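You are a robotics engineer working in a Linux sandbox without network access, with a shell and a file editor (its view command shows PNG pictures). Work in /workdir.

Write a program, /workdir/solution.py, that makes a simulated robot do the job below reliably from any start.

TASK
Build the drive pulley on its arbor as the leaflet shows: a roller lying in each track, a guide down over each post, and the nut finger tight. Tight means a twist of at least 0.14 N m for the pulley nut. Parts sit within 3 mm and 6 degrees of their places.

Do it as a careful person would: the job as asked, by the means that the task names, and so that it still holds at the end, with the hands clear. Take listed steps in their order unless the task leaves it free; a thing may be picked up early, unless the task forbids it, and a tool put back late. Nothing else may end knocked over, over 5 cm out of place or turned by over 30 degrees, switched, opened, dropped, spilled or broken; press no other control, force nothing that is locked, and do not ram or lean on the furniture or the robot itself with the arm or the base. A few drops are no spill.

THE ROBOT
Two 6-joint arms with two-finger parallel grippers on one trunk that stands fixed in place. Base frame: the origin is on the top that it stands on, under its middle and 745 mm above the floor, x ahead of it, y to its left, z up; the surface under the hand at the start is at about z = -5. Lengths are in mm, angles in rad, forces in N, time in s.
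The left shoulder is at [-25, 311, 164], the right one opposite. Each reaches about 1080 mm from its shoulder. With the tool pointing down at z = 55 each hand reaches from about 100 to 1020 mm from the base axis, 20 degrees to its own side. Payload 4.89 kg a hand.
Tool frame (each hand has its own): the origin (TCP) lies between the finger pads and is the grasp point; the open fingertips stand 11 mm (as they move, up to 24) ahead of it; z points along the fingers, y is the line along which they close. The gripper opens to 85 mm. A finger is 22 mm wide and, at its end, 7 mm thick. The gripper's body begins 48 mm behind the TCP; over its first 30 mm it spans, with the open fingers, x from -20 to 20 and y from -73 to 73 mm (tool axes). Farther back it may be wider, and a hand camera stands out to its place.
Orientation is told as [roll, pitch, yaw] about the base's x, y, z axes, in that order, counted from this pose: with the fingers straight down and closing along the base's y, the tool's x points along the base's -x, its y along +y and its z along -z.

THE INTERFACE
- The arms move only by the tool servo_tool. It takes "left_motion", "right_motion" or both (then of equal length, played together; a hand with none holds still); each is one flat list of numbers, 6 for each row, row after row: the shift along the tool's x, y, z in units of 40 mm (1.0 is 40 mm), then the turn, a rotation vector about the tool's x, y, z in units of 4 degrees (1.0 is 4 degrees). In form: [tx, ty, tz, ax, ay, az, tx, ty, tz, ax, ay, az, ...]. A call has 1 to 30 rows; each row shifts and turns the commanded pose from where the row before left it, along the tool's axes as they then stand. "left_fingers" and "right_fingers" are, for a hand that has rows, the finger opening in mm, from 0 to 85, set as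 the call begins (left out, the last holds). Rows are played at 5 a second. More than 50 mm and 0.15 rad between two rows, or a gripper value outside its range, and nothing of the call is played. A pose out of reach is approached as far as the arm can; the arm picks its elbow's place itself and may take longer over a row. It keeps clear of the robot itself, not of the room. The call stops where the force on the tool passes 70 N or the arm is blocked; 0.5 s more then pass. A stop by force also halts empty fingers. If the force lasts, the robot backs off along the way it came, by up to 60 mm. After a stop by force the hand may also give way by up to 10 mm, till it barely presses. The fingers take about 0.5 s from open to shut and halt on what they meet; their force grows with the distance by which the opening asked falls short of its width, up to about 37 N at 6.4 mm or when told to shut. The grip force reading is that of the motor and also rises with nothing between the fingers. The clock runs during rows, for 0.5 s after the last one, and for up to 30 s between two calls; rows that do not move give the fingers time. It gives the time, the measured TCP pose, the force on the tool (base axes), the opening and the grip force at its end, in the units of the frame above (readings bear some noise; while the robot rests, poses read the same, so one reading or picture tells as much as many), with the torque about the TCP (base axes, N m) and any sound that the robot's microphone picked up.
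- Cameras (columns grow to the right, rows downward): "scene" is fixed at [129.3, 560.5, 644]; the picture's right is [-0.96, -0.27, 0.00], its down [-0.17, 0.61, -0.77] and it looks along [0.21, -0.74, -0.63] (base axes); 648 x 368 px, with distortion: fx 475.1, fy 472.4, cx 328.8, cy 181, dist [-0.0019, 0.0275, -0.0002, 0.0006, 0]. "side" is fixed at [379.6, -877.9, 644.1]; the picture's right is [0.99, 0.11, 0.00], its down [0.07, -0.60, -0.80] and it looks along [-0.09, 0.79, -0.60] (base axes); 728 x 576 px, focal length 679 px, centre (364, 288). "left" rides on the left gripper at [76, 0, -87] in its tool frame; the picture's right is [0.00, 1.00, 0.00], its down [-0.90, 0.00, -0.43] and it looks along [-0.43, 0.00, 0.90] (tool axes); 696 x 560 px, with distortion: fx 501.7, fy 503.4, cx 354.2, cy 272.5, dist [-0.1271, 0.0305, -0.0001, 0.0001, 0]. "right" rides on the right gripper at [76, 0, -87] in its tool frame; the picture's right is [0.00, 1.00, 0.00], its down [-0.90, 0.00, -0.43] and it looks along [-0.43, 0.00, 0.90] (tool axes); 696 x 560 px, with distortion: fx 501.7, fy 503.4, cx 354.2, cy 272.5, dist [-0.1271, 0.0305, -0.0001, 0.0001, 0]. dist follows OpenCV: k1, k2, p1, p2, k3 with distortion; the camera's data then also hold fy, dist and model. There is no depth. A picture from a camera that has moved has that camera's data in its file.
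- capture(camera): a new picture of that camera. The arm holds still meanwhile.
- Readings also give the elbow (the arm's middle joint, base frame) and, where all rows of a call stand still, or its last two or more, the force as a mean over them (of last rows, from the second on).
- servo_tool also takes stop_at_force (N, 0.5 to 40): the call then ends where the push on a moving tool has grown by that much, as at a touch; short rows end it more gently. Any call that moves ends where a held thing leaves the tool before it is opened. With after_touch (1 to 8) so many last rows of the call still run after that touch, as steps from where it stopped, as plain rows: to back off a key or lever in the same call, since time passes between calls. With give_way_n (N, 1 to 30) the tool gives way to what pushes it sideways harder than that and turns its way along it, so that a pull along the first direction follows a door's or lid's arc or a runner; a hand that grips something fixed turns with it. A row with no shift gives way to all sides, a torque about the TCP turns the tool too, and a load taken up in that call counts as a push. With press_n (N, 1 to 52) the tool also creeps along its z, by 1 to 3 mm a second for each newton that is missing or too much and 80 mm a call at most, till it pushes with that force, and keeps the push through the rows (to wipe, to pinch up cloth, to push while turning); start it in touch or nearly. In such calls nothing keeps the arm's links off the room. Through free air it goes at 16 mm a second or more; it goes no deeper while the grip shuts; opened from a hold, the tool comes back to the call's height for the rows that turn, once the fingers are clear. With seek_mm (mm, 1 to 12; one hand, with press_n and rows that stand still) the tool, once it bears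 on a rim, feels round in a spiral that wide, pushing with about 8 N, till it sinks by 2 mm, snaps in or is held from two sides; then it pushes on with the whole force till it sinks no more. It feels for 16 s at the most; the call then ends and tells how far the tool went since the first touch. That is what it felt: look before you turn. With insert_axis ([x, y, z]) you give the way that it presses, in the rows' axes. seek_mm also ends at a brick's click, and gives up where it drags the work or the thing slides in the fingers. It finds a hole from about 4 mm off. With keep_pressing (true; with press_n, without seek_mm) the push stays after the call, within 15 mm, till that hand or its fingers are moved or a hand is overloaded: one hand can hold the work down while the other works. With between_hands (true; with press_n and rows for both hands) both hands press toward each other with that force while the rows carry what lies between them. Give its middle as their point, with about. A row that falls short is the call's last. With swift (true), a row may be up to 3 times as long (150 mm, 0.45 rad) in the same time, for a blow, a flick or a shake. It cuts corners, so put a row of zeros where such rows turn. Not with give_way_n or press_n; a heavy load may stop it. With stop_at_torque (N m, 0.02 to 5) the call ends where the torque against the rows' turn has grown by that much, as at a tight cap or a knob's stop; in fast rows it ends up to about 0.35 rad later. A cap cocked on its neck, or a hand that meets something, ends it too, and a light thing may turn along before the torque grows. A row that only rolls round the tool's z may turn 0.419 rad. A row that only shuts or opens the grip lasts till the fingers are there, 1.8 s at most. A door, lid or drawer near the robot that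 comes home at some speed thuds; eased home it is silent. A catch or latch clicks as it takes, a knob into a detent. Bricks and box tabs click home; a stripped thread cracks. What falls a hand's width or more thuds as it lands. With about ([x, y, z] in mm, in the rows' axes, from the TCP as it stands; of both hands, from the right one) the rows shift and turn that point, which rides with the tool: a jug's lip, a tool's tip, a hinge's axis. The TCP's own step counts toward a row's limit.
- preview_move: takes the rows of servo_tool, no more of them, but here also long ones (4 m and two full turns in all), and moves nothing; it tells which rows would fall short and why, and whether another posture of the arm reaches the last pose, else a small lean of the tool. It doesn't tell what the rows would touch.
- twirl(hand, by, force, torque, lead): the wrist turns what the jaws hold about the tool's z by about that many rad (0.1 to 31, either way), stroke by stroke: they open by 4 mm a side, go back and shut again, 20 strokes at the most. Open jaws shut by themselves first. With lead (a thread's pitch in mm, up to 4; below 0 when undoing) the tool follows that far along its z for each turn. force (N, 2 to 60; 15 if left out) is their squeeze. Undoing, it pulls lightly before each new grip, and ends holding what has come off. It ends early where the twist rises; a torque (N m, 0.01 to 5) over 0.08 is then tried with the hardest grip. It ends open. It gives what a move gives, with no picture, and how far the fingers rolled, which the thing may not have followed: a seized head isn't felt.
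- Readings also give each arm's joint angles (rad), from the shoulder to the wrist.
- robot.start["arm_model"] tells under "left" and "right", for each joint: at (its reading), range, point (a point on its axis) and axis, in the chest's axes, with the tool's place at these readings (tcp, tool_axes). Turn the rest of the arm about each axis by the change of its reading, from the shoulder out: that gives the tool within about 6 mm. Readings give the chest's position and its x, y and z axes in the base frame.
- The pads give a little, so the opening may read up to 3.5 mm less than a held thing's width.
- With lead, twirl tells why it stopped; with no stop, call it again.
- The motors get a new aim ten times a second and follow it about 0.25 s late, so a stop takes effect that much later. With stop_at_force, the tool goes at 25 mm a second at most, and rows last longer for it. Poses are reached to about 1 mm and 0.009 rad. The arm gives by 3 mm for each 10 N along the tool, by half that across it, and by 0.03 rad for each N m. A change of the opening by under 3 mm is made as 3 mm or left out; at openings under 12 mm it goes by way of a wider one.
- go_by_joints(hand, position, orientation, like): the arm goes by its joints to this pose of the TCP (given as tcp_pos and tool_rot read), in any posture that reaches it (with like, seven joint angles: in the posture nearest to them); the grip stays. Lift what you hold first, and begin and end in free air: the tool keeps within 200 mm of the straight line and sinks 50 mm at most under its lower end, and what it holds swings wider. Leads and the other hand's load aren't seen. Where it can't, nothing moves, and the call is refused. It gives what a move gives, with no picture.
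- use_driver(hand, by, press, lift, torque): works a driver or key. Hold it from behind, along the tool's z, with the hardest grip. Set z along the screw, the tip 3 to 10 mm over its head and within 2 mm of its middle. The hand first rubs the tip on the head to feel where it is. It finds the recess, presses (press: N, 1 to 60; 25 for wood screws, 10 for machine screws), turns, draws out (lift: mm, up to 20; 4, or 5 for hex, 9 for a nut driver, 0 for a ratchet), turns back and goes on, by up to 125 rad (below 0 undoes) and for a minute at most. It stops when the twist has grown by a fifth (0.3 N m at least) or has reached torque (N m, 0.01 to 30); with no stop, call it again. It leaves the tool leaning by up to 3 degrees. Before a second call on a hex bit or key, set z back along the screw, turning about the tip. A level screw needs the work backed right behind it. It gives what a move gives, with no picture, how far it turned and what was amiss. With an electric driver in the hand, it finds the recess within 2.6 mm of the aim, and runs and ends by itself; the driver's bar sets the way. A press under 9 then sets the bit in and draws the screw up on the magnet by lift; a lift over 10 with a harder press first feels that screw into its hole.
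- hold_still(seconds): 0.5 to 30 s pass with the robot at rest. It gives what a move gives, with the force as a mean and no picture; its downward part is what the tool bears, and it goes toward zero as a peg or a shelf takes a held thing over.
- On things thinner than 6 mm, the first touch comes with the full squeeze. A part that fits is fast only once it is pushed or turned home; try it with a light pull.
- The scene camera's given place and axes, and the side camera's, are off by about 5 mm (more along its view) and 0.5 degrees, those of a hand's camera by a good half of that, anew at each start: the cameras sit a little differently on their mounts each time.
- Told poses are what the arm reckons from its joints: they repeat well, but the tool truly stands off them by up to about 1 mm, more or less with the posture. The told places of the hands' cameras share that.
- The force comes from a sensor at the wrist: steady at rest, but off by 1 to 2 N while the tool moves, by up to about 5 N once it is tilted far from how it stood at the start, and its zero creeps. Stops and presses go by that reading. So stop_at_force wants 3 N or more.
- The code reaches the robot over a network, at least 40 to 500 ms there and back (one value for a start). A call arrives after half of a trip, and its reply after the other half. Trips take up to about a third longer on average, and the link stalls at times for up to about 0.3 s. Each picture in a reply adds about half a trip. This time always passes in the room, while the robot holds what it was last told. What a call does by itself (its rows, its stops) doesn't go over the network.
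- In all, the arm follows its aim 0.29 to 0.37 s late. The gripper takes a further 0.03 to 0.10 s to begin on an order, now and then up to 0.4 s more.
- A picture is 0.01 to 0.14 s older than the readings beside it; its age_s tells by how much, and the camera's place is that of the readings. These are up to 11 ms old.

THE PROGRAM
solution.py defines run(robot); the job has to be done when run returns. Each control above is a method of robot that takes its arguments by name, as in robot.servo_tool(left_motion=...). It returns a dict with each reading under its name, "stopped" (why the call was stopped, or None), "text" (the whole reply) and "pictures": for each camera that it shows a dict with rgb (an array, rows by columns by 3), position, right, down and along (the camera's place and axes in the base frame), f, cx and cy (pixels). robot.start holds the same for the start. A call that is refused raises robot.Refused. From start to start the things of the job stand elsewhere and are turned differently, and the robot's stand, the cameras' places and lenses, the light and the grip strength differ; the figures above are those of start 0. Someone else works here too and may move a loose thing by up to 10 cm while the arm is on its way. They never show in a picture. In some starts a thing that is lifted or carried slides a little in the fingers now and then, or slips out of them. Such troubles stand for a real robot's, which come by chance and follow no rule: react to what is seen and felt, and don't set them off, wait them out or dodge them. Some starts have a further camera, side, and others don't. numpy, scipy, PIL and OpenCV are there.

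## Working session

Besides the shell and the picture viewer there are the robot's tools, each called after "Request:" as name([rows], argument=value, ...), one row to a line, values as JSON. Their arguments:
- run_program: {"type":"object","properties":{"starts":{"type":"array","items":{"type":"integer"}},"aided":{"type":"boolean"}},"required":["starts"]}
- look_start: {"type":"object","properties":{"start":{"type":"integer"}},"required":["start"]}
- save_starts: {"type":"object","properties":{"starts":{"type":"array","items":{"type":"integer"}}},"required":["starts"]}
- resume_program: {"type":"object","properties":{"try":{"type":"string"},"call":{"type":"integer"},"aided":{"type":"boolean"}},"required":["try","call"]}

Start 0 reads:
clock: 0.0
left_tcp_pos: [388.4, -7.6, 377.8]
left_tool_rot: [0.0, 0.0, 0.0]
left_force: [0.0, 0.0, 0.0]
left_ft_torque: [0.0, 0.0, 0.0]
left_opening: 85.0
left_finger_force: 0.1
left_joint angles: [0.665, 0.075, 0.0, 1.414, 1.489, 1.571, 0.665]
left_elbow: [79.8, 395.1, 587.9]
right_tcp_pos: [499.1, -445.8, 356.6]
right_tool_rot: [-0.002, 0.0, 0.002]
right_force: [0.0, 0.0, 0.0]
right_ft_torque: [0.0, 0.0, 0.0]
right_opening: 85.0
right_finger_force: 0.0
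right_joint angles: [-0.368, -0.173, 0.0, 1.702, 1.531, 1.573, -0.37]
right_elbow: [-4.9, -386.9, 583.0]
chest position: [-0.0, 0.0, 164.1]
chest axes: [[1.0, 0.0, 0.0], [0.0, 1.0, 0.0], [0.0, 0.0, 1.0]]
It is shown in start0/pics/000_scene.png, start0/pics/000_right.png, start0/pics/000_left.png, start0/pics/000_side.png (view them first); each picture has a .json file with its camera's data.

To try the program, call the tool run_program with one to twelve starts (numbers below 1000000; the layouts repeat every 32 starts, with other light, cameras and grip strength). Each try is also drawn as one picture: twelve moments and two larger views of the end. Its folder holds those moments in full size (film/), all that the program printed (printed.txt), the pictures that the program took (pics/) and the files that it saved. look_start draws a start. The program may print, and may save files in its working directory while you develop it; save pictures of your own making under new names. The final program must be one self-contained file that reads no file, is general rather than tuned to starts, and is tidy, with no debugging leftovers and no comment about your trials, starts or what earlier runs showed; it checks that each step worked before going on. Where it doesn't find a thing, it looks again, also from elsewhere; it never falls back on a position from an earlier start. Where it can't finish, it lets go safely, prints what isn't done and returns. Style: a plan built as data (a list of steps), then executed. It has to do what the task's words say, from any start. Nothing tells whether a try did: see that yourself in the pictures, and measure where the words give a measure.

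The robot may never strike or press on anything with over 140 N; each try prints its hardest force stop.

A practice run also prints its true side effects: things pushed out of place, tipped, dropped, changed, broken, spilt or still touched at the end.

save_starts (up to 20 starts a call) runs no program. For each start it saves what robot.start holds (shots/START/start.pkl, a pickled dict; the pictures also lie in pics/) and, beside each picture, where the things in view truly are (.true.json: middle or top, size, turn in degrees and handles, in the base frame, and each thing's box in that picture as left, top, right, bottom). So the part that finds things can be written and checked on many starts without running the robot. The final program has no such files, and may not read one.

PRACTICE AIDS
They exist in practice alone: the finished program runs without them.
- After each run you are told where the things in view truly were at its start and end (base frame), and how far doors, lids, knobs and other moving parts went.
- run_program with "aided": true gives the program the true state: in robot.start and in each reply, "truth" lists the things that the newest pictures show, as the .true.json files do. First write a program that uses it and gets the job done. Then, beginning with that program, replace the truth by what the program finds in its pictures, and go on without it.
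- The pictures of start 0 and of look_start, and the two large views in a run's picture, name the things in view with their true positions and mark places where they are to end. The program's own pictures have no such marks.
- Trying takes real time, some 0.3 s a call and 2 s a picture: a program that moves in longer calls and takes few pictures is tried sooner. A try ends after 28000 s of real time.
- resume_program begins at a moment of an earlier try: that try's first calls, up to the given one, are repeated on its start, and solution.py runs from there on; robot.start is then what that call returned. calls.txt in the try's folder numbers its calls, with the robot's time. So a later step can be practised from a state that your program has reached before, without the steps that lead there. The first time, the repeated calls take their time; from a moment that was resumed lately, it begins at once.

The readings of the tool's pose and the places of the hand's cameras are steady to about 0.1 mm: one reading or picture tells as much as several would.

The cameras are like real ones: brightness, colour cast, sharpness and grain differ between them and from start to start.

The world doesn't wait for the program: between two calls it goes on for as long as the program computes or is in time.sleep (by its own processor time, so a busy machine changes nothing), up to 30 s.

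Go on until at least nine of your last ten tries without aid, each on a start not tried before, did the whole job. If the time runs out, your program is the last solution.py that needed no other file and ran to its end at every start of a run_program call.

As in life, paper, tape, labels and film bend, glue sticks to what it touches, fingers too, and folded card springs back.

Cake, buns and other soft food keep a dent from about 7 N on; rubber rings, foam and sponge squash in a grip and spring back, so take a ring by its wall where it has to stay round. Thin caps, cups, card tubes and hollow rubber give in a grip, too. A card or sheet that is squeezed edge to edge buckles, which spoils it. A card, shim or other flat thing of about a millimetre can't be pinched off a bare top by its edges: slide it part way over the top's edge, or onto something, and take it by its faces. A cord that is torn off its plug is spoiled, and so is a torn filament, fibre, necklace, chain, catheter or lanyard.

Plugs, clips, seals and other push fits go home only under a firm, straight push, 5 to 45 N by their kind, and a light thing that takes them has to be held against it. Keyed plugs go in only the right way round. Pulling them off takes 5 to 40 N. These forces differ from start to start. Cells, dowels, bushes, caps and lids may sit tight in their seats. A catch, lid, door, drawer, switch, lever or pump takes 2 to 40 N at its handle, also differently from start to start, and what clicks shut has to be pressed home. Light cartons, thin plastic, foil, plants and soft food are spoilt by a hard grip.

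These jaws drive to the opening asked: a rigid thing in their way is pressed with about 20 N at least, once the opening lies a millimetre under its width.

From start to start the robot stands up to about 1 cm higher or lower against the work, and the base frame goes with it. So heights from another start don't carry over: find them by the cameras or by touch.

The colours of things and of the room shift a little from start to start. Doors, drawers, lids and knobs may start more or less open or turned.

```bash
cd /workdir; ls -laR . | head -60; cat start0/pics/*.json; nproc; free -g; python3 -V
```

```text
.:
total 16
drwxr-xr-x  4 agent agent 4096 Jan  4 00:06 .
drwxr-xr-x 22 root  root  4096 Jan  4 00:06 ..
drwxr-xr-x  2 agent agent 4096 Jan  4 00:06 pics
drwxr-xr-x  3 agent agent 4096 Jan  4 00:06 start0

./pics:
total 8
drwxr-xr-x 2 agent agent 4096 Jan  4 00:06 .
drwxr-xr-x 4 agent agent 4096 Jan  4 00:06 ..

./start0:
total 12
drwxr-xr-x 3 agent agent 4096 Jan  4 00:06 .
drwxr-xr-x 4 agent agent 4096 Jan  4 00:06 ..
drwxr-xr-x 2 agent agent 4096 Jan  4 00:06 pics

./start0/pics:
total 1844
drwxr-xr-x 2 agent agent   4096 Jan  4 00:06 .
drwxr-xr-x 3 agent agent   4096 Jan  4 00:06 ..
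-rw-r--r-- 1 agent agent    268 Jan  1  1970 000_left.json
-rw-r--r-- 1 agent agent 473510 Jan  1  1970 000_left.png
-rw-r--r-- 1 agent agent    271 Jan  1  1970 000_right.json
-rw-r--r-- 1 agent agent 428005 Jan  1  1970 000_right.png
-rw-r--r-- 1 agent agent    273 Jan  1  1970 000_scene.json
-rw-r--r-- 1 agent agent 319470 Jan  1  1970 000_scene.png
-rw-r--r-- 1 agent agent    195 Jan  1  1970 000_side.json
-rw-r--r-- 1 agent agent 638743 Jan  1  1970 000_side.png
{"position": [311.8, -6.9, 465.6], "right": [0.0004, 1.0, 0.0002], "down": [0.9031, -0.0005, 0.4295], "along": [0.4295, -0.0, -0.9031], "f": 501.7, "cx": 354.2, "cy": 272.5, "fy": 503.4, "dist": [-0.1271, 0.0305, -0.0001, 0.0001, 0], "model": "radial", "age_s": 0.027}{"position": [423.0, -446.6, 443.8], "right": [-0.0021, 1.0, -0.0008], "down": [0.903, 0.0022, 0.4295], "along": [0.4295, 0.0002, -0.903], "f": 501.7, "cx": 354.2, "cy": 272.5, "fy": 503.4, "dist": [-0.1271, 0.0305, -0.0001, 0.0001, 0], "model": "radial", "age_s": 0.034}{"position": [129.3, 560.5, 644.0], "right": [-0.9622, -0.2723, 0.0], "down": [-0.1724, 0.6093, -0.774], "along": [0.2107, -0.7447, -0.6332], "f": 475.1, "cx": 328.8, "cy": 181.0, "fy": 472.4, "dist": [-0.0019, 0.0275, -0.0002, 0.0006, 0], "model": "radial", "age_s": 0.03}{"position": [379.6, -877.9, 644.1], "right": [0.9939, 0.1104, 0.0], "down": [0.0663, -0.5973, -0.7993], "along": [-0.0882, 0.7944, -0.6009], "f": 679.4, "cx": 364.0, "cy": 288.0, "age_s": 0.041}2
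               total        used        free      shared  buff/cache   available
Mem:               3           0           3           0           0           3
Swap:              0           0           0
Python 3.13.15
```

View /workdir/start0/pics/000_scene.png

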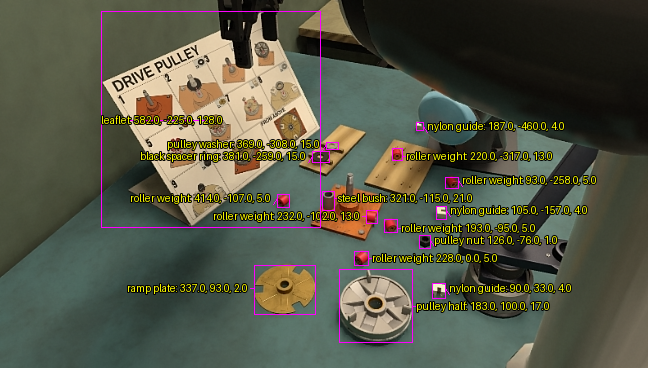

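View /workdir/start0/pics/000_right.png

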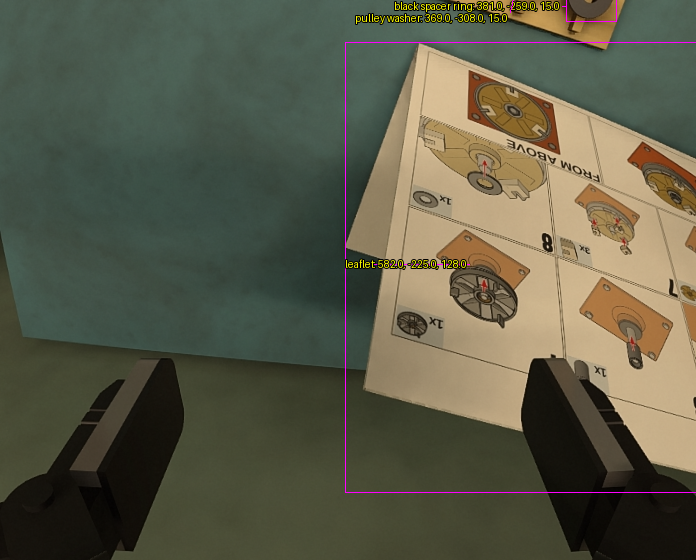

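View /workdir/start0/pics/000_left.png

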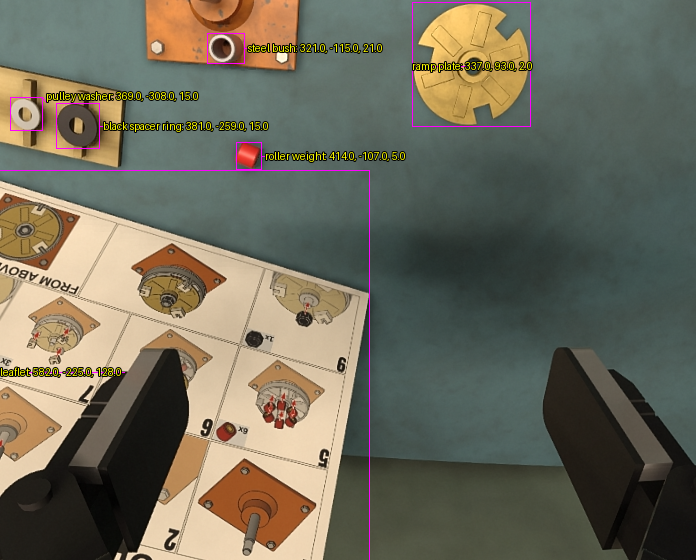

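View /workdir/start0/pics/000_side.png

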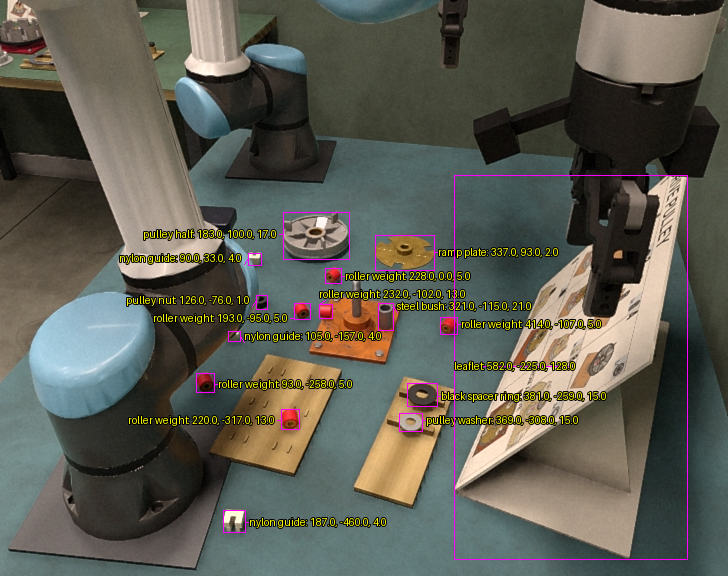

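Request:
save_starts(starts=[0,1,2,3,4,5,6,7,8,9,10,11,12,13,14,15])

```text
shots/0: start.pkl, pics/000_scene.true.json, pics/000_right.true.json, pics/000_left.true.json, pics/000_side.true.json
shots/1: start.pkl, pics/000_scene.true.json, pics/000_right.true.json, pics/000_left.true.json, pics/000_side.true.json
shots/2: start.pkl, pics/000_scene.true.json, pics/000_right.true.json, pics/000_left.true.json, pics/000_side.true.json
shots/3: start.pkl, pics/000_scene.true.json, pics/000_right.true.json, pics/000_left.true.json, pics/000_side.true.json
shots/4: start.pkl, pics/000_scene.true.json, pics/000_right.true.json, pics/000_left.true.json, pics/000_side.true.json
shots/5: start.pkl, pics/000_scene.true.json, pics/000_right.true.json, pics/000_left.true.json, pics/000_side.true.json
shots/6: start.pkl, pics/000_scene.true.json, pics/000_right.true.json, pics/000_left.true.json, pics/000_side.true.json
shots/7: start.pkl, pics/000_scene.true.json, pics/000_right.true.json, pics/000_left.true.json, pics/000_side.true.json
shots/8: start.pkl, pics/000_scene.true.json, pics/000_right.true.json, pics/000_left.true.json, pics/000_side.true.json
shots/9: start.pkl, pics/000_scene.true.json, pics/000_right.true.json, pics/000_left.true.json, pics/000_side.true.json
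shots/10: start.pkl, pics/000_scene.true.json, pics/000_right.true.json, pics/000_left.true.json, pics/000_side.true.json
shots/11: start.pkl, pics/000_scene.true.json, pics/000_right.true.json, pics/000_left.true.json, pics/000_side.true.json
shots/12: start.pkl, pics/000_scene.true.json, pics/000_right.true.json, pics/000_left.true.json, pics/000_side.true.json
shots/13: start.pkl, pics/000_scene.true.json, pics/000_right.true.json, pics/000_left.true.json, pics/000_side.true.json
shots/14: start.pkl, pics/000_scene.true.json, pics/000_right.true.json, pics/000_left.true.json, pics/000_side.true.json
shots/15: start.pkl, pics/000_scene.true.json, pics/000_right.true.json, pics/000_left.true.json, pics/000_side.true.json
```

Request:
look_start(start=1)

```text
clock: 0.0
left_tcp_pos: [321.3, 285.1, 183.2]
left_tool_rot: [0.002, -0.042, -0.004]
left_force: [0.0, 0.0, 0.0]
left_ft_torque: [0.0, 0.0, 0.0]
left_opening: 85.2
left_finger_force: 0.1
left_joint angles: [0.002, -0.499, 0.0, 2.4, 1.899, 1.571, -0.002]
left_elbow: [-144.0, 413.0, 537.1]
right_tcp_pos: [321.8, -286.3, 181.5]
right_tool_rot: [0.003, -0.042, 0.0]
right_force: [0.0, 0.0, 0.0]
right_ft_torque: [0.0, 0.0, 0.0]
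right_opening: 85.2
right_finger_force: 0.1
right_joint angles: [0.0, -0.499, 0.0, 2.4, 1.901, 1.571, 0.0]
right_elbow: [-143.8, -413.0, 537.0]
chest position: [-5.1, -0.3, 164.4]
chest axes: [[0.9991, -0.0001, 0.0424], [0.0, 1.0, 0.0027], [-0.0424, -0.0027, 0.9991]]
pictures: runs/002_start1/pics/000_scene.png, runs/002_start1/pics/000_right.png, runs/002_start1/pics/000_left.png, runs/002_start1/pics/000_side.png
```

```bash
cd /workdir; ls shots/0 shots/0/pics; cat shots/0/pics/000_scene.true.json; echo; cat shots/0/pics/000_side.true.json; python3 -c "
import pickle
d=pickle.load(open('shots/0/start.pkl','rb'))
for k,v in d.items():
    if k!='pictures': print(k,v)
print({k:{kk:(vv if kk!='rgb' else vv.shape) for kk,vv in v.items()} for k,v in d['pictures'].items()})
"; pip list 2>/dev/null; which gcc g++ cc
```

```text
shots/0:
pics
start.pkl

shots/0/pics:
000_left.json
000_left.png
000_left.true.json
000_right.json
000_right.png
000_right.true.json
000_scene.json
000_scene.png
000_scene.true.json
000_side.json
000_side.png
000_side.true.json
{"time_s": 0.0, "things": [{"name": "black spacer ring", "centre": [381.0, -259.0, 15.0], "size": [38.0, 38.0, 3.0], "yaw": -104.0, "tilt": 0, "foot_top_z": [13.0, 16.0], "box": [312, 151, 329, 162]}, {"name": "steel bush", "centre": [321.0, -115.0, 21.0], "size": [22.0, 22.0, 34.0], "yaw": 70.0, "tilt": 0, "foot_top_z": [3.0, 38.0], "box": [322, 191, 334, 210]}, {"name": "pulley half", "centre": [183.0, 100.0, 17.0], "size": [114.0, 114.0, 43.0], "yaw": -95.0, "tilt": 0, "foot_top_z": [-5.0, 38.0], "box": [339, 269, 412, 342]}, {"name": "ramp plate", "centre": [337.0, 93.0, 2.0], "size": [102.0, 101.0, 12.0], "yaw": -11.0, "tilt": 0, "foot_top_z": [-5.0, 8.0], "box": [254, 265, 315, 314]}, {"name": "pulley washer", "centre":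 [369.0, -308.0, 15.0], "size": [28.0, 28.0, 2.0], "yaw": -104.0, "tilt": 0, "foot_top_z": [13.0, 16.0], "box": [326, 142, 338, 149]}, {"name": "roller weight", "centre": [228.0, 0.0, 5.0], "size": [17.0, 20.0, 20.0], "yaw": 62.0, "tilt": 0, "foot_top_z": [-5.0, 15.0], "box": [354, 251, 368, 265]}, {"name": "roller weight", "centre": [232.0, -102.0, 13.0], "size": [17.0, 20.0, 20.0], "yaw": -179.0, "tilt": 0, "foot_top_z": [3.0, 23.0], "box": [366, 210, 377, 223]}, {"name": "roller weight", "centre": [93.0, -258.0, 5.0], "size": [17.0, 20.0, 20.0], "yaw": 122.0, "tilt": 0, "foot_top_z": [-5.0, 15.0], "box": [445, 177, 458, 188]}, {"name": "roller weight", "centre": [193.0, -95.0, 5.0], "size": [17.0, 20.0, 20.0], "yaw": -61.0, "tilt": 0, "foot_top_z": [-5.0, 15.0], "box": [384, 219, 397, 232]}, {"name": "roller weight", "centre": [414.0, -107.0, 5.0], "size": [17.0, 20.0, 20.0], "yaw": -114.0, "tilt": 0, "foot_top_z": [-5.0, 15.0], "box": [277, 194, 289, 207]}, {"name": "roller weight", "centre": [220.0, -317.0, 13.0], "size": [17.0, 20.0, 20.0], "yaw": -74.0, "tilt": 0, "foot_top_z": [3.0, 23.0], "box": [392, 148, 402, 160]}, {"name": "nylon guide", "centre": [187.0, -460.0, 4.0], "size": [16.0, 20.0, 17.0], "yaw": -87.0, "tilt": 0, "foot_top_z": [-5.0, 12.0], "box": [416, 122, 423, 130]}, {"name": "nylon guide", "centre": [105.0, -157.0, 4.0], "size": [16.0, 20.0, 17.0], "yaw": -171.0, "tilt": 0, "foot_top_z": [-5.0, 12.0], "box": [436, 206, 446, 219]}, {"name": "nylon guide", "centre": [90.0, 33.0, 4.0], "size": [16.0, 20.0, 17.0], "yaw": 95.0, "tilt": 0, "foot_top_z": [-5.0, 12.0], "box": [432, 283, 445, 298]}, {"name": "pulley nut", "centre": [126.0, -76.0, 1.0], "size": [19.0, 22.0, 12.0], "yaw": -170.0, "tilt": 0, "foot_top_z": [-5.0, 7.0], "box": [419, 235, 430,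 248]}, {"name": "leaflet", "centre": [582.0, -225.0, 128.0], "size": [420.0, 193.0, 265.0], "yaw": -109.0, "tilt": 0, "foot_top_z": [-5.0, 261.0], "box": [101, 11, 320, 227]}]}
{"time_s": 0.0, "things": [{"name": "black spacer ring", "centre": [381.0, -259.0, 15.0], "size": [38.0, 38.0, 3.0], "yaw": -104.0, "tilt": 0, "foot_top_z": [13.0, 16.0], "box": [407, 383, 437, 406]}, {"name": "steel bush", "centre": [321.0, -115.0, 21.0], "size": [22.0, 22.0, 34.0], "yaw": 70.0, "tilt": 0, "foot_top_z": [3.0, 38.0], "box": [378, 303, 393, 330]}, {"name": "pulley half", "centre": [183.0, 100.0, 17.0], "size": [114.0, 114.0, 43.0], "yaw": -95.0, "tilt": 0, "foot_top_z": [-5.0, 38.0], "box": [283, 212, 349, 259]}, {"name": "ramp plate", "centre": [337.0, 93.0, 2.0], "size": [102.0, 101.0, 12.0], "yaw": -11.0, "tilt": 0, "foot_top_z": [-5.0, 8.0], "box": [375, 235, 434, 270]}, {"name": "pulley washer", "centre": [369.0, -308.0, 15.0], "size": [28.0, 28.0, 2.0], "yaw": -104.0, "tilt": 0, "foot_top_z": [13.0, 16.0], "box": [399, 413, 422, 431]}, {"name": "roller weight", "centre": [228.0, 0.0, 5.0], "size": [17.0, 20.0, 20.0], "yaw": 62.0, "tilt": 0, "foot_top_z": [-5.0, 15.0], "box": [325, 268, 341, 283]}, {"name": "roller weight", "centre": [232.0, -102.0, 13.0], "size": [17.0, 20.0, 20.0], "yaw": -179.0, "tilt": 0, "foot_top_z": [3.0, 23.0], "box": [319, 304, 332, 318]}, {"name": "roller weight", "centre": [93.0, -258.0, 5.0], "size": [17.0, 20.0, 20.0], "yaw": 122.0, "tilt": 0, "foot_top_z": [-5.0, 15.0], "box": [196, 373, 214, 392]}, {"name": "roller weight", "centre": [193.0, -95.0, 5.0], "size": [17.0, 20.0, 20.0], "yaw": -61.0, "tilt": 0, "foot_top_z": [-5.0, 15.0], "box": [294, 303, 310, 319]}, {"name": "roller weight", "centre": [414.0, -107.0, 5.0], "size": [17.0, 20.0, 20.0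], "yaw": -114.0, "tilt": 0, "foot_top_z": [-5.0, 15.0], "box": [440, 317, 457, 334]}, {"name": "roller weight", "centre": [220.0, -317.0, 13.0], "size": [17.0, 20.0, 20.0], "yaw": -74.0, "tilt": 0, "foot_top_z": [3.0, 23.0], "box": [281, 409, 299, 429]}, {"name": "nylon guide", "centre": [187.0, -460.0, 4.0], "size": [16.0, 20.0, 17.0], "yaw": -87.0, "tilt": 0, "foot_top_z": [-5.0, 12.0], "box": [223, 510, 245, 532]}, {"name": "nylon guide", "centre": [105.0, -157.0, 4.0], "size": [16.0, 20.0, 17.0], "yaw": -171.0, "tilt": 0, "foot_top_z": [-5.0, 12.0], "box": [228, 331, 240, 341]}, {"name": "nylon guide", "centre": [90.0, 33.0, 4.0], "size": [16.0, 20.0, 17.0], "yaw": 95.0, "tilt": 0, "foot_top_z": [-5.0, 12.0], "box": [248, 253, 261, 265]}, {"name": "pulley nut", "centre": [126.0, -76.0, 1.0], "size": [19.0, 22.0, 12.0], "yaw": -170.0, "tilt": 0, "foot_top_z": [-5.0, 7.0], "box": [256, 295, 267, 309]}, {"name": "leaflet", "centre": [582.0, -225.0, 128.0], "size": [420.0, 193.0, 265.0], "yaw": -109.0, "tilt": 0, "foot_top_z": [-5.0, 261.0], "box": [454, 175, 687, 559]}]}stopped None
text clock: 0.0
left_tcp_pos: [388.4, -7.6, 377.8]
left_tool_rot: [0.0, 0.0, 0.0]
left_force: [0.0, 0.0, 0.0]
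left_ft_torque: [0.0, 0.0, 0.0]
left_opening: 85.0
left_finger_force: 0.1
left_joint angles: [0.665, 0.075, 0.0, 1.414, 1.489, 1.571, 0.665]
left_elbow: [79.8, 395.1, 587.9]
right_tcp_pos: [499.1, -445.8, 356.6]
right_tool_rot: [-0.002, 0.0, 0.002]
right_force: [0.0, 0.0, 0.0]
right_ft_torque: [0.0, 0.0, 0.0]
right_opening: 85.0
right_finger_force: 0.0
right_joint angles: [-0.368, -0.173, 0.0, 1.702, 1.531, 1.573, -0.37]
right_elbow: [-4.9, -386.9, 583.0]
chest position: [-0.0, 0.0, 164.1]
chest axes: [[1.0, 0.0, 0.0], [0.0, 1.0, 0.0], [0.0, 0.0, 1.0]]
clock 0.0
left_tcp_pos [388.4, -7.6, 377.8]
left_tool_rot [0.0, 0.0, 0.0]
left_force [0.0, 0.0, 0.0]
left_ft_torque [0.0, 0.0, 0.0]
left_opening 85.0
left_finger_force 0.1
left_joint angles [0.665, 0.075, 0.0, 1.414, 1.489, 1.571, 0.665]
left_elbow [79.8, 395.1, 587.9]
right_tcp_pos [499.1, -445.8, 356.6]
right_tool_rot [-0.002, 0.0, 0.002]
right_force [0.0, 0.0, 0.0]
right_ft_torque [0.0, 0.0, 0.0]
right_opening 85.0
right_finger_force 0.0
right_joint angles [-0.368, -0.173, 0.0, 1.702, 1.531, 1.573, -0.37]
right_elbow [-4.9, -386.9, 583.0]
chest position [-0.0, 0.0, 164.1]
chest axes [[1.0, 0.0, 0.0], [0.0, 1.0, 0.0], [0.0, 0.0, 1.0]]
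arm_model {'left': {'at': [0.6648, 0.07418, 0.0, 1.41441, 1.48842, 1.57045, 0.66462], 'range': [[-2.96706, 2.96706], [-1.65806, 1.95477], [0.0, 0.0], [0.03491, 2.86234], [-1.15192, 4.76475], [-2.96706, 2.96706], [-3.05433, 3.05433]], 'point': [[60.0, 420.0, 0.0], [-25.1, 311.4, 0.0], [-25.1, 311.4, 0.0], [80.5, 395.0, 423.9], [388.0, 154.0, 456.1], [309.6, 54.1, 456.1], [388.3, -7.6, 356.0]], 'axis': [[0.0, 0.0, -1.0], [0.6169, 0.7871, 0.0], [0.0, 0.0, 0.0], [0.6169, 0.7871, 0.0], [-0.6169, -0.7871, 0.0], [0.7871, -0.6169, -0.0002], [0.0003, 0.0001, 1.0]], 'slides': [False, False, False, False, False, False, False], 'tcp': [388.3, -7.6, 214.0], 'tool_axes': [[-1.0, 0.0001, 0.0003], [0.0001, 1.0, -0.0001], [-0.0003, -0.0001, -1.0]]}, 'right': {'at': [-0.36774, -0.17191, 0.0, 1.70187, 1.53013, 1.57184, -0.37018], 'range': [[-2.96706, 2.96706], [-1.65806, 1.95477], [0.0, 0.0], [0.03491, 2.86234], [-1.15192, 4.76475], [-2.96706, 2.96706], [-3.05433, 3.05433]], 'point': [[60.0, -420.0, 0.0], [109.6, -291.2, 0.0], [109.6, -291.2, 0.0], [-5.4, -387.3, 418.8], [360.1, -528.1, 434.8], [405.8, -409.6, 434.8], [499.1, -445.6, 334.8]], 'axis': [[0.0, 0.0, 1.0], [0.3594, 0.9332, 0.0], [0.0, 0.0, 0.0], [0.3594, 0.9332, 0.0], [-0.3594, -0.9332, 0.0], [-0.9332, 0.3594, -0.0003], [-0.0001, -0.0011, -1.0]], 'slides': [False, False, False, False, False, False, False], 'tcp': [499.1, -445.8, 192.8], 'tool_axes': [[-1.0, -0.0025, 0.0001], [-0.0025, 1.0, -0.0011], [-0.0001, -0.0011, -1.0]]}}
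{'scene': {'position': array([129.3, 560.5, 644. ]), 'right': array([-0.9622, -0.2723,  0.    ]), 'down': array([-0.1724,  0.6093, -0.774 ]), 'along': array([ 0.2107, -0.7447, -0.6332]), 'f': 475.1, 'cx': 328.8, 'cy': 181.0, 'fy': 472.4, 'dist': array([-0.0019,  0.0275, -0.0002,  0.0006,  0.    ]), 'model': 'radial', 'age_s': 0.03, 'rgb': (368, 648, 3)}, 'right': {'position': array([ 423. , -446.6,  443.8]), 'right': array([-2.1e-03,  1.0e+00, -8.0e-04]), 'down': array([0.903 , 0.0022, 0.4295]), 'along': array([ 4.295e-01,  2.000e-04, -9.030e-01]), 'f': 501.7, 'cx': 354.2, 'cy': 272.5, 'fy': 503.4, 'dist': array([-1.271e-01,  3.050e-02, -1.000e-04,  1.000e-04,  0.000e+00]), 'model': 'radial', 'age_s': 0.034, 'rgb': (560, 696, 3)}, 'left': {'position': array([311.8,  -6.9, 465.6]), 'right': array([4.e-04, 1.e+00, 2.e-04]), 'down': array([ 9.031e-01, -5.000e-04,  4.295e-01]), 'along': array([ 0.4295, -0.    , -0.9031]), 'f': 501.7, 'cx': 354.2, 'cy': 272.5, 'fy': 503.4, 'dist': array([-1.271e-01,  3.050e-02, -1.000e-04,  1.000e-04,  0.000e+00]), 'model': 'radial', 'age_s': 0.027, 'rgb': (560, 696, 3)}, 'side': {'position': array([ 379.6, -877.9,  644.1]), 'right': array([0.9939, 0.1104, 0.    ]), 'down': array([ 0.0663, -0.5973, -0.7993]), 'along': array([-0.0882,  0.7944, -0.6009]), 'f': 679.4, 'cx': 364.0, 'cy': 288.0, 'age_s': 0.041, 'rgb': (576, 728, 3)}}which: no gcc in (/usr/local/sbin:/usr/local/bin:/usr/sbin:/usr/bin:/sbin:/bin)
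which: no g++ in (/usr/local/sbin:/usr/local/bin:/usr/sbin:/usr/bin:/sbin:/bin)
which: no cc in (/usr/local/sbin:/usr/local/bin:/usr/sbin:/usr/bin:/sbin:/bin)
```

Request:
save_starts(starts=[16,17,18,19,20,21,22,23,24,25,26,27,28,29,30,31])

```text
shots/16: start.pkl, pics/000_scene.true.json, pics/000_right.true.json, pics/000_left.true.json, pics/000_side.true.json
shots/17: start.pkl, pics/000_scene.true.json, pics/000_right.true.json, pics/000_left.true.json, pics/000_side.true.json
shots/18: start.pkl, pics/000_scene.true.json, pics/000_right.true.json, pics/000_left.true.json, pics/000_side.true.json
shots/19: start.pkl, pics/000_scene.true.json, pics/000_right.true.json, pics/000_left.true.json, pics/000_side.true.json
shots/20: start.pkl, pics/000_scene.true.json, pics/000_right.true.json, pics/000_left.true.json, pics/000_side.true.json
shots/21: start.pkl, pics/000_scene.true.json, pics/000_right.true.json, pics/000_left.true.json, pics/000_side.true.json
shots/22: start.pkl, pics/000_scene.true.json, pics/000_right.true.json, pics/000_left.true.json, pics/000_side.true.json
shots/23: start.pkl, pics/000_scene.true.json, pics/000_right.true.json, pics/000_left.true.json, pics/000_side.true.json
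shots/24: start.pkl, pics/000_scene.true.json, pics/000_right.true.json, pics/000_left.true.json, pics/000_side.true.json
shots/25: start.pkl, pics/000_scene.true.json, pics/000_right.true.json, pics/000_left.true.json, pics/000_side.true.json
shots/26: start.pkl, pics/000_scene.true.json, pics/000_right.true.json, pics/000_left.true.json, pics/000_side.true.json
shots/27: start.pkl, pics/000_scene.true.json, pics/000_right.true.json, pics/000_left.true.json, pics/000_side.true.json
shots/28: start.pkl, pics/000_scene.true.json, pics/000_right.true.json, pics/000_left.true.json, pics/000_side.true.json
shots/29: start.pkl, pics/000_scene.true.json, pics/000_right.true.json, pics/000_left.true.json, pics/000_side.true.json
shots/30: start.pkl, pics/000_scene.true.json, pics/000_right.true.json, pics/000_left.true.json, pics/000_side.true.json
shots/31: start.pkl, pics/000_scene.true.json, pics/000_right.true.json, pics/000_left.true.json, pics/000_side.true.json
```

View /workdir/runs/002_start1/pics/000_side.png

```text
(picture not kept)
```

```bash
cd /workdir; python3 -c "
import pickle,json,glob
import numpy as np
for s in range(32):
    d=pickle.load(open(f'shots/{s}/start.pkl','rb'))
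    print(s,d['left_tcp_pos'],d['left_tool_rot'],d['right_tcp_pos'],d['chest position'],d['chest axes'][0],[ (k,v['rgb'].shape[:2],round(v['f'])) for k,v in d['pictures'].items()], d['pictures']['scene']['position'], d['pictures']['side']['position'])
"; python3 -c "
import numpy,scipy,cv2,PIL;print(numpy.__version__,scipy.__version__,cv2.__version__,PIL.__version__)"; ls runs/002_start1 runs/002_start1/pics; cat runs/002_start1/pics/000_side.json; cat shots/1/pics/000_side.json; cat shots/1/pics/000_side.true.json
```

```text
0 [388.4, -7.6, 377.8] [0.0, 0.0, 0.0] [499.1, -445.8, 356.6] [-0.0, 0.0, 164.1] [1.0, 0.0, 0.0] [('scene', (368, 648), 475), ('right', (560, 696), 502), ('left', (560, 696), 502), ('side', (576, 728), 679)] [129.3 560.5 644. ] [ 379.6 -877.9  644.1]
1 [321.3, 285.1, 183.2] [0.002, -0.042, -0.004] [321.8, -286.3, 181.5] [-5.1, -0.3, 164.4] [0.9991, -0.0001, 0.0424] [('scene', (368, 648), 488), ('right', (560, 696), 502), ('left', (560, 696), 502), ('side', (576, 728), 638)] [-344.4  597.8 1274.5] [-172.1 -765.9 1275.2]
2 [523.0, 202.5, 326.0] [0.002, 0.0, -0.002] [488.3, -276.3, 353.6] [0.0, -0.1, 163.8] [1.0, -0.0003, 0.0] [('scene', (368, 648), 407), ('right', (560, 696), 502), ('left', (560, 696), 502), ('side', (576, 728), 687)] [-122.5  203.2  795.1] [ 498.7 -712.9  777.4]
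3 [554.9, 81.5, 384.8] [0.0, 0.0, 0.0] [603.3, -392.2, 319.0] [-0.3, 0.0, 164.0] [1.0, 0.0, 0.0] [('scene', (368, 648), 407), ('right', (560, 696), 502), ('left', (560, 696), 502), ('side', (576, 728), 791)] [-243.4  109.7  799. ] [ 931.7 -421.8  799. ]
4 [535.7, 164.2, 369.0] [0.0, 0.0, -0.002] [517.9, -214.3, 299.5] [-0.2, -0.0, 164.0] [1.0, 0.0, 0.0] [('scene', (368, 648), 502), ('right', (560, 696), 502), ('left', (560, 696), 502), ('side', (576, 728), 655)] [  305.9 -1008.6  1008.6] [-294.5  201.5  787.2]
5 [515.1, 222.3, 357.7] [0.0, 0.0, 0.0] [619.9, -294.2, 340.1] [-0.0, 0.1, 163.9] [1.0, 0.0, 0.0] [('scene', (368, 648), 394), ('right', (560, 696), 502), ('left', (560, 696), 502), ('side', (576, 728), 695)] [142.9 431.5 896.7] [  75.  -175.5 1015.5]
6 [513.2, 226.7, 329.9] [0.0, 0.0, 0.0] [644.8, -269.9, 307.8] [-0.1, -0.1, 164.0] [1.0, -0.0002, 0.0] [('scene', (368, 648), 467), ('right', (560, 696), 502), ('left', (560, 696), 502), ('side', (576, 728), 714)] [ 310.5 -864.9  648.9] [102.8 819.5 648.9]
7 [527.4, 191.6, 383.6] [0.0, 0.002, 0.0] [565.1, -268.3, 310.3] [-0.1, -0.3, 163.9] [1.0, 0.0, 0.0] [('scene', (368, 648), 456), ('right', (560, 696), 502), ('left', (560, 696), 502), ('side', (576, 728), 791)] [-45.6 275.6 935. ] [-394.7  528.5 1548.7]
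8 [556.7, 70.9, 275.9] [0.0, 0.0, 0.0] [557.2, -347.2, 346.8] [0.1, 0.0, 164.1] [1.0, 0.0001, 0.0] [('scene', (368, 648), 455), ('right', (560, 696), 502), ('left', (560, 696), 502), ('side', (576, 728), 699)] [ 346.3 -915.5  646.3] [-359.5   95.6  884.4]
9 [544.0, 137.8, 348.5] [0.0, 0.0, -0.002] [598.9, -399.4, 287.3] [-0.1, -0.0, 163.9] [1.0, -0.0004, 0.0] [('scene', (368, 648), 462), ('right', (560, 696), 502), ('left', (560, 696), 502), ('side', (576, 728), 614)] [ 176.9 -810.2  777.6] [  64.7   84.6 1067.4]
10 [552.4, 98.6, 319.1] [-0.002, 0.0, 0.002] [536.7, -399.7, 289.3] [-0.2, 0.1, 163.9] [1.0, -0.0001, 0.0] [('scene', (368, 648), 412), ('right', (560, 696), 502), ('left', (560, 696), 502), ('side', (576, 728), 705)] [121.9 344.5 872.5] [  80.3 -268.3  996.3]
11 [474.7, -2.2, 292.8] [0.0, 0.0, 0.0] [545.9, -512.5, 308.4] [-0.1, 0.1, 163.8] [1.0, 0.0001, 0.0] [('scene', (368, 648), 502), ('right', (560, 696), 502), ('left', (560, 696), 502), ('side', (576, 728), 791)] [-352.1 -491.4  925.6] [ -63.7   36.9 1173.5]
12 [383.2, -63.1, 296.4] [0.0, 0.0, 0.0] [390.0, -588.2, 279.2] [-0.1, -0.0, 164.0] [1.0, 0.0, 0.0] [('scene', (368, 648), 473), ('right', (560, 696), 502), ('left', (560, 696), 502), ('side', (576, 728), 791)] [591.1 415.4 778.1] [218.7 707.1 335.1]
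13 [556.6, 73.8, 337.1] [0.0, 0.0, 0.002] [506.3, -402.2, 377.6] [-0.0, 0.1, 164.0] [1.0, 0.0005, 0.0] [('scene', (368, 648), 462), ('right', (560, 696), 502), ('left', (560, 696), 502), ('side', (576, 728), 791)] [ 515.1 -803.   682.3] [ 24.7 636.8 682.2]
14 [616.8, 304.0, 341.9] [0.0, 0.0, 0.001] [548.8, -308.0, 373.2] [-0.1, -0.1, 164.1] [1.0, 0.0003, 0.0] [('scene', (368, 648), 446), ('right', (560, 696), 502), ('left', (560, 696), 502), ('side', (576, 728), 791)] [ 100.  -755.7  679.4] [ 30.5 648.9 679.3]
15 [549.7, 111.4, 349.7] [0.0, 0.0, 0.0] [560.5, -329.9, 346.6] [0.2, 0.1, 163.9] [1.0, -0.0005, 0.0] [('scene', (368, 648), 481), ('right', (560, 696), 502), ('left', (560, 696), 502), ('side', (576, 728), 742)] [106.2 797.7 658.8] [711.2 634.9 658.7]
16 [388.3, 7.3, 376.3] [0.0, 0.0, -0.002] [501.7, -601.8, 313.0] [0.0, -0.1, 163.8] [1.0, -0.0001, 0.0] [('scene', (368, 648), 502), ('right', (560, 696), 502), ('left', (560, 696), 502), ('side', (576, 728), 610)] [200.1 556.2 717. ] [795.2 460.3 626.2]
17 [552.3, 99.0, 329.6] [0.0, 0.0, 0.0] [625.9, -353.4, 342.4] [0.0, -0.1, 164.2] [1.0, 0.0, 0.0] [('scene', (368, 648), 491), ('right', (560, 696), 502), ('left', (560, 696), 502), ('side', (576, 728), 791)] [ 237.4 -824.8  791.9] [205.3 691.6 791.8]
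18 [538.3, 157.6, 358.0] [0.002, 0.0, -0.002] [492.9, -268.3, 376.5] [0.1, -0.1, 163.9] [1.0, 0.0001, 0.0] [('scene', (368, 648), 413), ('right', (560, 696), 502), ('left', (560, 696), 502), ('side', (576, 728), 751)] [ 411.5 -837.3  704.3] [ 100.9  -54.  1050. ]
19 [553.9, 92.0, 340.7] [0.0, 0.0, 0.0] [563.9, -318.5, 368.8] [0.0, -0.1, 163.9] [1.0, 0.0, 0.0] [('scene', (368, 648), 263), ('right', (560, 696), 502), ('left', (560, 696), 502), ('side', (576, 728), 790)] [-101.9  -11.9  836.4] [306.1 713.  733.1]
20 [466.9, -85.7, 307.1] [0.0, 0.0, 0.0] [311.2, -784.2, 356.0] [-0.1, 0.1, 164.1] [1.0, 0.0001, 0.0] [('scene', (368, 648), 502), ('right', (560, 696), 502), ('left', (560, 696), 502), ('side', (576, 728), 791)] [ -3.4 239.9 929.4] [ 411.3 -255.3 1121.6]
21 [384.7, -53.6, 348.6] [0.0, 0.0, 0.001] [500.8, -516.8, 277.5] [-0.1, 0.1, 163.9] [1.0, 0.0005, 0.0] [('scene', (368, 648), 502), ('right', (560, 696), 502), ('left', (560, 696), 502), ('side', (576, 728), 684)] [-207.8  110.2  815. ] [ 904.8 -288.9  847. ]
22 [608.6, 317.6, 299.5] [0.0, 0.0, 0.0] [569.8, -189.9, 330.7] [0.0, -0.2, 164.0] [1.0, 0.0, 0.0] [('scene', (368, 648), 437), ('right', (560, 696), 502), ('left', (560, 696), 502), ('side', (576, 728), 606)] [325.4 847.4 637.7] [ 161.3 -725.   637.7]
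23 [462.4, 106.0, 363.8] [-0.002, -0.002, 0.002] [617.5, -391.4, 336.6] [-0.0, 0.0, 164.0] [1.0, 0.0, 0.0] [('scene', (368, 648), 502), ('right', (560, 696), 502), ('left', (560, 696), 502), ('side', (576, 728), 791)] [  9.2 689.  678.1] [ 530.2 -835.8  678.2]
24 [561.2, -0.5, 306.9] [0.0, 0.0, 0.0] [551.7, -466.7, 309.3] [0.0, -0.0, 163.9] [1.0, -0.0004, 0.0] [('scene', (368, 648), 431), ('right', (560, 696), 502), ('left', (560, 696), 502), ('side', (576, 728), 722)] [ 838.7 -394.6  852. ] [ 149.4 -144.1 1031.9]
25 [601.6, -30.5, 287.9] [0.0, 0.0, 0.0] [409.3, -508.1, 315.5] [-0.1, -0.1, 164.0] [1.0, 0.0, 0.0] [('scene', (368, 648), 422), ('right', (560, 696), 502), ('left', (560, 696), 502), ('side', (576, 728), 791)] [ 691.9 -821.   600.5] [ 1016.7 -1392.8   961. ]
26 [588.6, 179.0, 333.6] [0.0, -0.002, 0.0] [529.5, -344.1, 380.4] [-0.1, -0.1, 164.0] [1.0, -0.0001, 0.0] [('scene', (368, 648), 438), ('right', (560, 696), 502), ('left', (560, 696), 502), ('side', (576, 728), 650)] [624.6 688.8 646.9] [ -30.5 -725.8  647. ]
27 [558.4, 55.9, 274.5] [0.0, 0.0, 0.0] [593.1, -529.4, 368.4] [-0.1, -0.1, 163.9] [1.0, 0.0, 0.0] [('scene', (368, 648), 502), ('right', (560, 696), 502), ('left', (560, 696), 502), ('side', (576, 728), 744)] [ 309.4 -933.8  757. ] [214.6 747.4 367.6]
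28 [662.2, 263.4, 289.4] [0.0, 0.0, 0.0] [628.7, -363.3, 330.4] [-0.1, 0.0, 164.0] [1.0, 0.0, 0.0] [('scene', (368, 648), 502), ('right', (560, 696), 502), ('left', (560, 696), 502), ('side', (576, 728), 610)] [ 430.  -933.5  341.5] [   5.4  -91.4 1038. ]
29 [557.5, -60.9, 310.0] [0.0, 0.0, 0.0] [424.7, -616.1, 294.5] [-0.1, 0.0, 164.0] [1.0, 0.0002, 0.0] [('scene', (368, 648), 431), ('right', (560, 696), 502), ('left', (560, 696), 502), ('side', (576, 728), 729)] [649.8 441.4 634.8] [  141.8 -1031.9   635.1]
30 [466.3, -85.9, 383.8] [0.0, 0.002, 0.002] [297.9, -772.3, 361.4] [-0.1, -0.1, 164.3] [1.0, -0.0002, 0.0] [('scene', (368, 648), 441), ('right', (560, 696), 502), ('left', (560, 696), 502), ('side', (576, 728), 791)] [ 771.  -928.4  657.4] [-697.6 -227.2 1173.7]
31 [560.9, 29.9, 311.4] [0.0, 0.0, 0.002] [354.3, -732.4, 378.3] [-0.1, -0.1, 164.1] [1.0, 0.0, 0.0] [('scene', (368, 648), 502), ('right', (560, 696), 502), ('left', (560, 696), 502), ('side', (576, 728), 663)] [  515.5 -1100.3   703. ] [  52.7  -75.2 1168.7]
2.3.5 1.16.1 4.12.0 12.3.0
runs/002_start1:
pics

runs/002_start1/pics:
000_left.json
000_left.png
000_right.json
000_right.png
000_scene.json
000_scene.png
000_side.json
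000_side.png
{"position": [-172.1, -765.9, 1275.2], "right": [0.8766, -0.4811, 0.0], "down": [-0.2352, -0.4285, -0.8724], "along": [0.4197, 0.7648, -0.4888], "f": 638.0, "cx": 364.0, "cy": 288.0, "age_s": 0.103}{"position": [-172.1, -765.9, 1275.2], "right": [0.8766, -0.4811, 0.0], "down": [-0.2352, -0.4285, -0.8724], "along": [0.4197, 0.7648, -0.4888], "f": 638.0, "cx": 364.0, "cy": 288.0, "age_s": 0.103}{"time_s": 0.0, "things": [{"name": "black spacer ring", "centre": [359.0, -205.0, 760.0], "size": [38.0, 38.0, 3.0], "yaw": -86.0, "tilt": 0, "foot_top_z": [758.0, 761.0], "box": [491, 336, 518, 353]}, {"name": "steel bush", "centre": [441.0, -348.0, 758.0], "size": [22.0, 22.0, 34.0], "yaw": -147.0, "tilt": 0, "foot_top_z": [740.0, 775.0], "box": [614, 368, 637, 399]}, {"name": "pulley half", "centre": [242.0, 105.0, 762.0], "size": [114.0, 114.0, 43.0], "yaw": 49.0, "tilt": 0, "foot_top_z": [740.0, 783.0], "box": [300, 248, 366, 295]}, {"name": "ramp plate", "centre": [290.0, 317.0, 747.0], "size": [102.0, 101.0, 12.0], "yaw": -73.0, "tilt": 0, "foot_top_z": [740.0, 753.0], "box": [283, 222, 334, 244]}, {"name": "pulley washer", "centre": [362.0, -255.0, 760.0], "size": [28.0, 28.0, 2.0], "yaw": -86.0, "tilt": 0, "foot_top_z": [758.0, 761.0], "box": [519, 356, 541, 369]}, {"name": "roller weight", "centre": [141.0, -131.0, 750.0], "size": [17.0, 20.0, 20.0], "yaw": -33.0, "tilt": 0, "foot_top_z": [740.0, 760.0], "box": [337, 360, 350, 375]}, {"name": "roller weight", "centre": [405.0, -21.0, 750.0], "size": [17.0, 20.0, 20.0], "yaw": -41.0, "tilt": 0, "foot_top_z": [740.0, 760.0], "box": [449, 281, 460, 293]}, {"name": "roller weight", "centre": [249.0, -287.0, 758.0], "size": [17.0, 20.0, 20.0], "yaw": -98.0, "tilt": 0, "foot_top_z": [748.0, 768.0], "box": [467, 393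, 488, 413]}, {"name": "roller weight", "centre": [215.0, -133.0, 750.0], "size": [17.0, 20.0, 20.0], "yaw": -105.0, "tilt": 0, "foot_top_z": [740.0, 760.0], "box": [382, 344, 399, 362]}, {"name": "roller weight", "centre": [99.0, -179.0, 750.0], "size": [17.0, 20.0, 20.0], "yaw": -42.0, "tilt": 0, "foot_top_z": [740.0, 760.0], "box": [323, 388, 340, 406]}, {"name": "roller weight", "centre": [139.0, 19.0, 750.0], "size": [17.0, 20.0, 20.0], "yaw": -109.0, "tilt": 0, "foot_top_z": [740.0, 760.0], "box": [291, 309, 305, 325]}, {"name": "nylon guide", "centre": [453.0, 86.0, 749.0], "size": [16.0, 20.0, 17.0], "yaw": -179.0, "tilt": 0, "foot_top_z": [740.0, 757.0], "box": [435, 249, 448, 263]}, {"name": "nylon guide", "centre": [433.0, -144.0, 749.0], "size": [16.0, 20.0, 17.0], "yaw": 119.0, "tilt": 0, "foot_top_z": [740.0, 757.0], "box": [509, 309, 524, 325]}, {"name": "nylon guide", "centre": [163.0, -418.0, 749.0], "size": [16.0, 20.0, 17.0], "yaw": 80.0, "tilt": 0, "foot_top_z": [740.0, 757.0], "box": [476, 494, 501, 518]}, {"name": "pulley nut", "centre": [415.0, -90.0, 746.0], "size": [19.0, 22.0, 12.0], "yaw": 15.0, "tilt": 0, "foot_top_z": [740.0, 752.0], "box": [478, 300, 491, 313]}]}
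```

View /workdir/shots/1/pics/000_side.png

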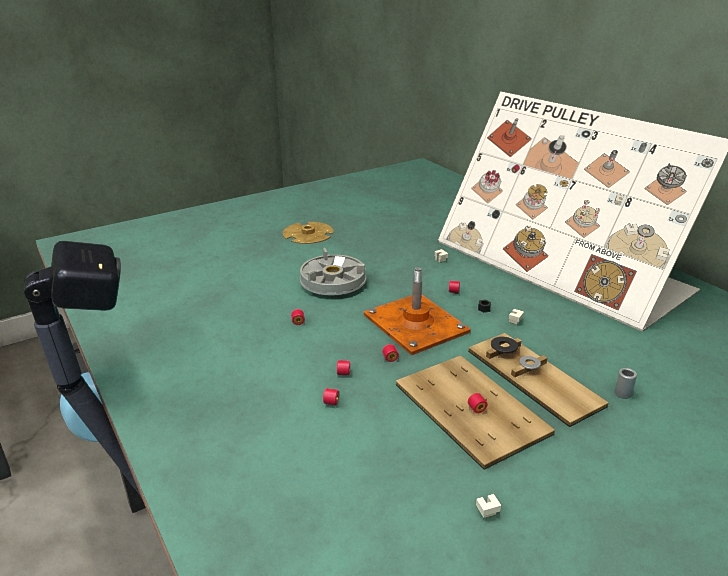

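View /workdir/runs/002_start1/pics/000_scene.png

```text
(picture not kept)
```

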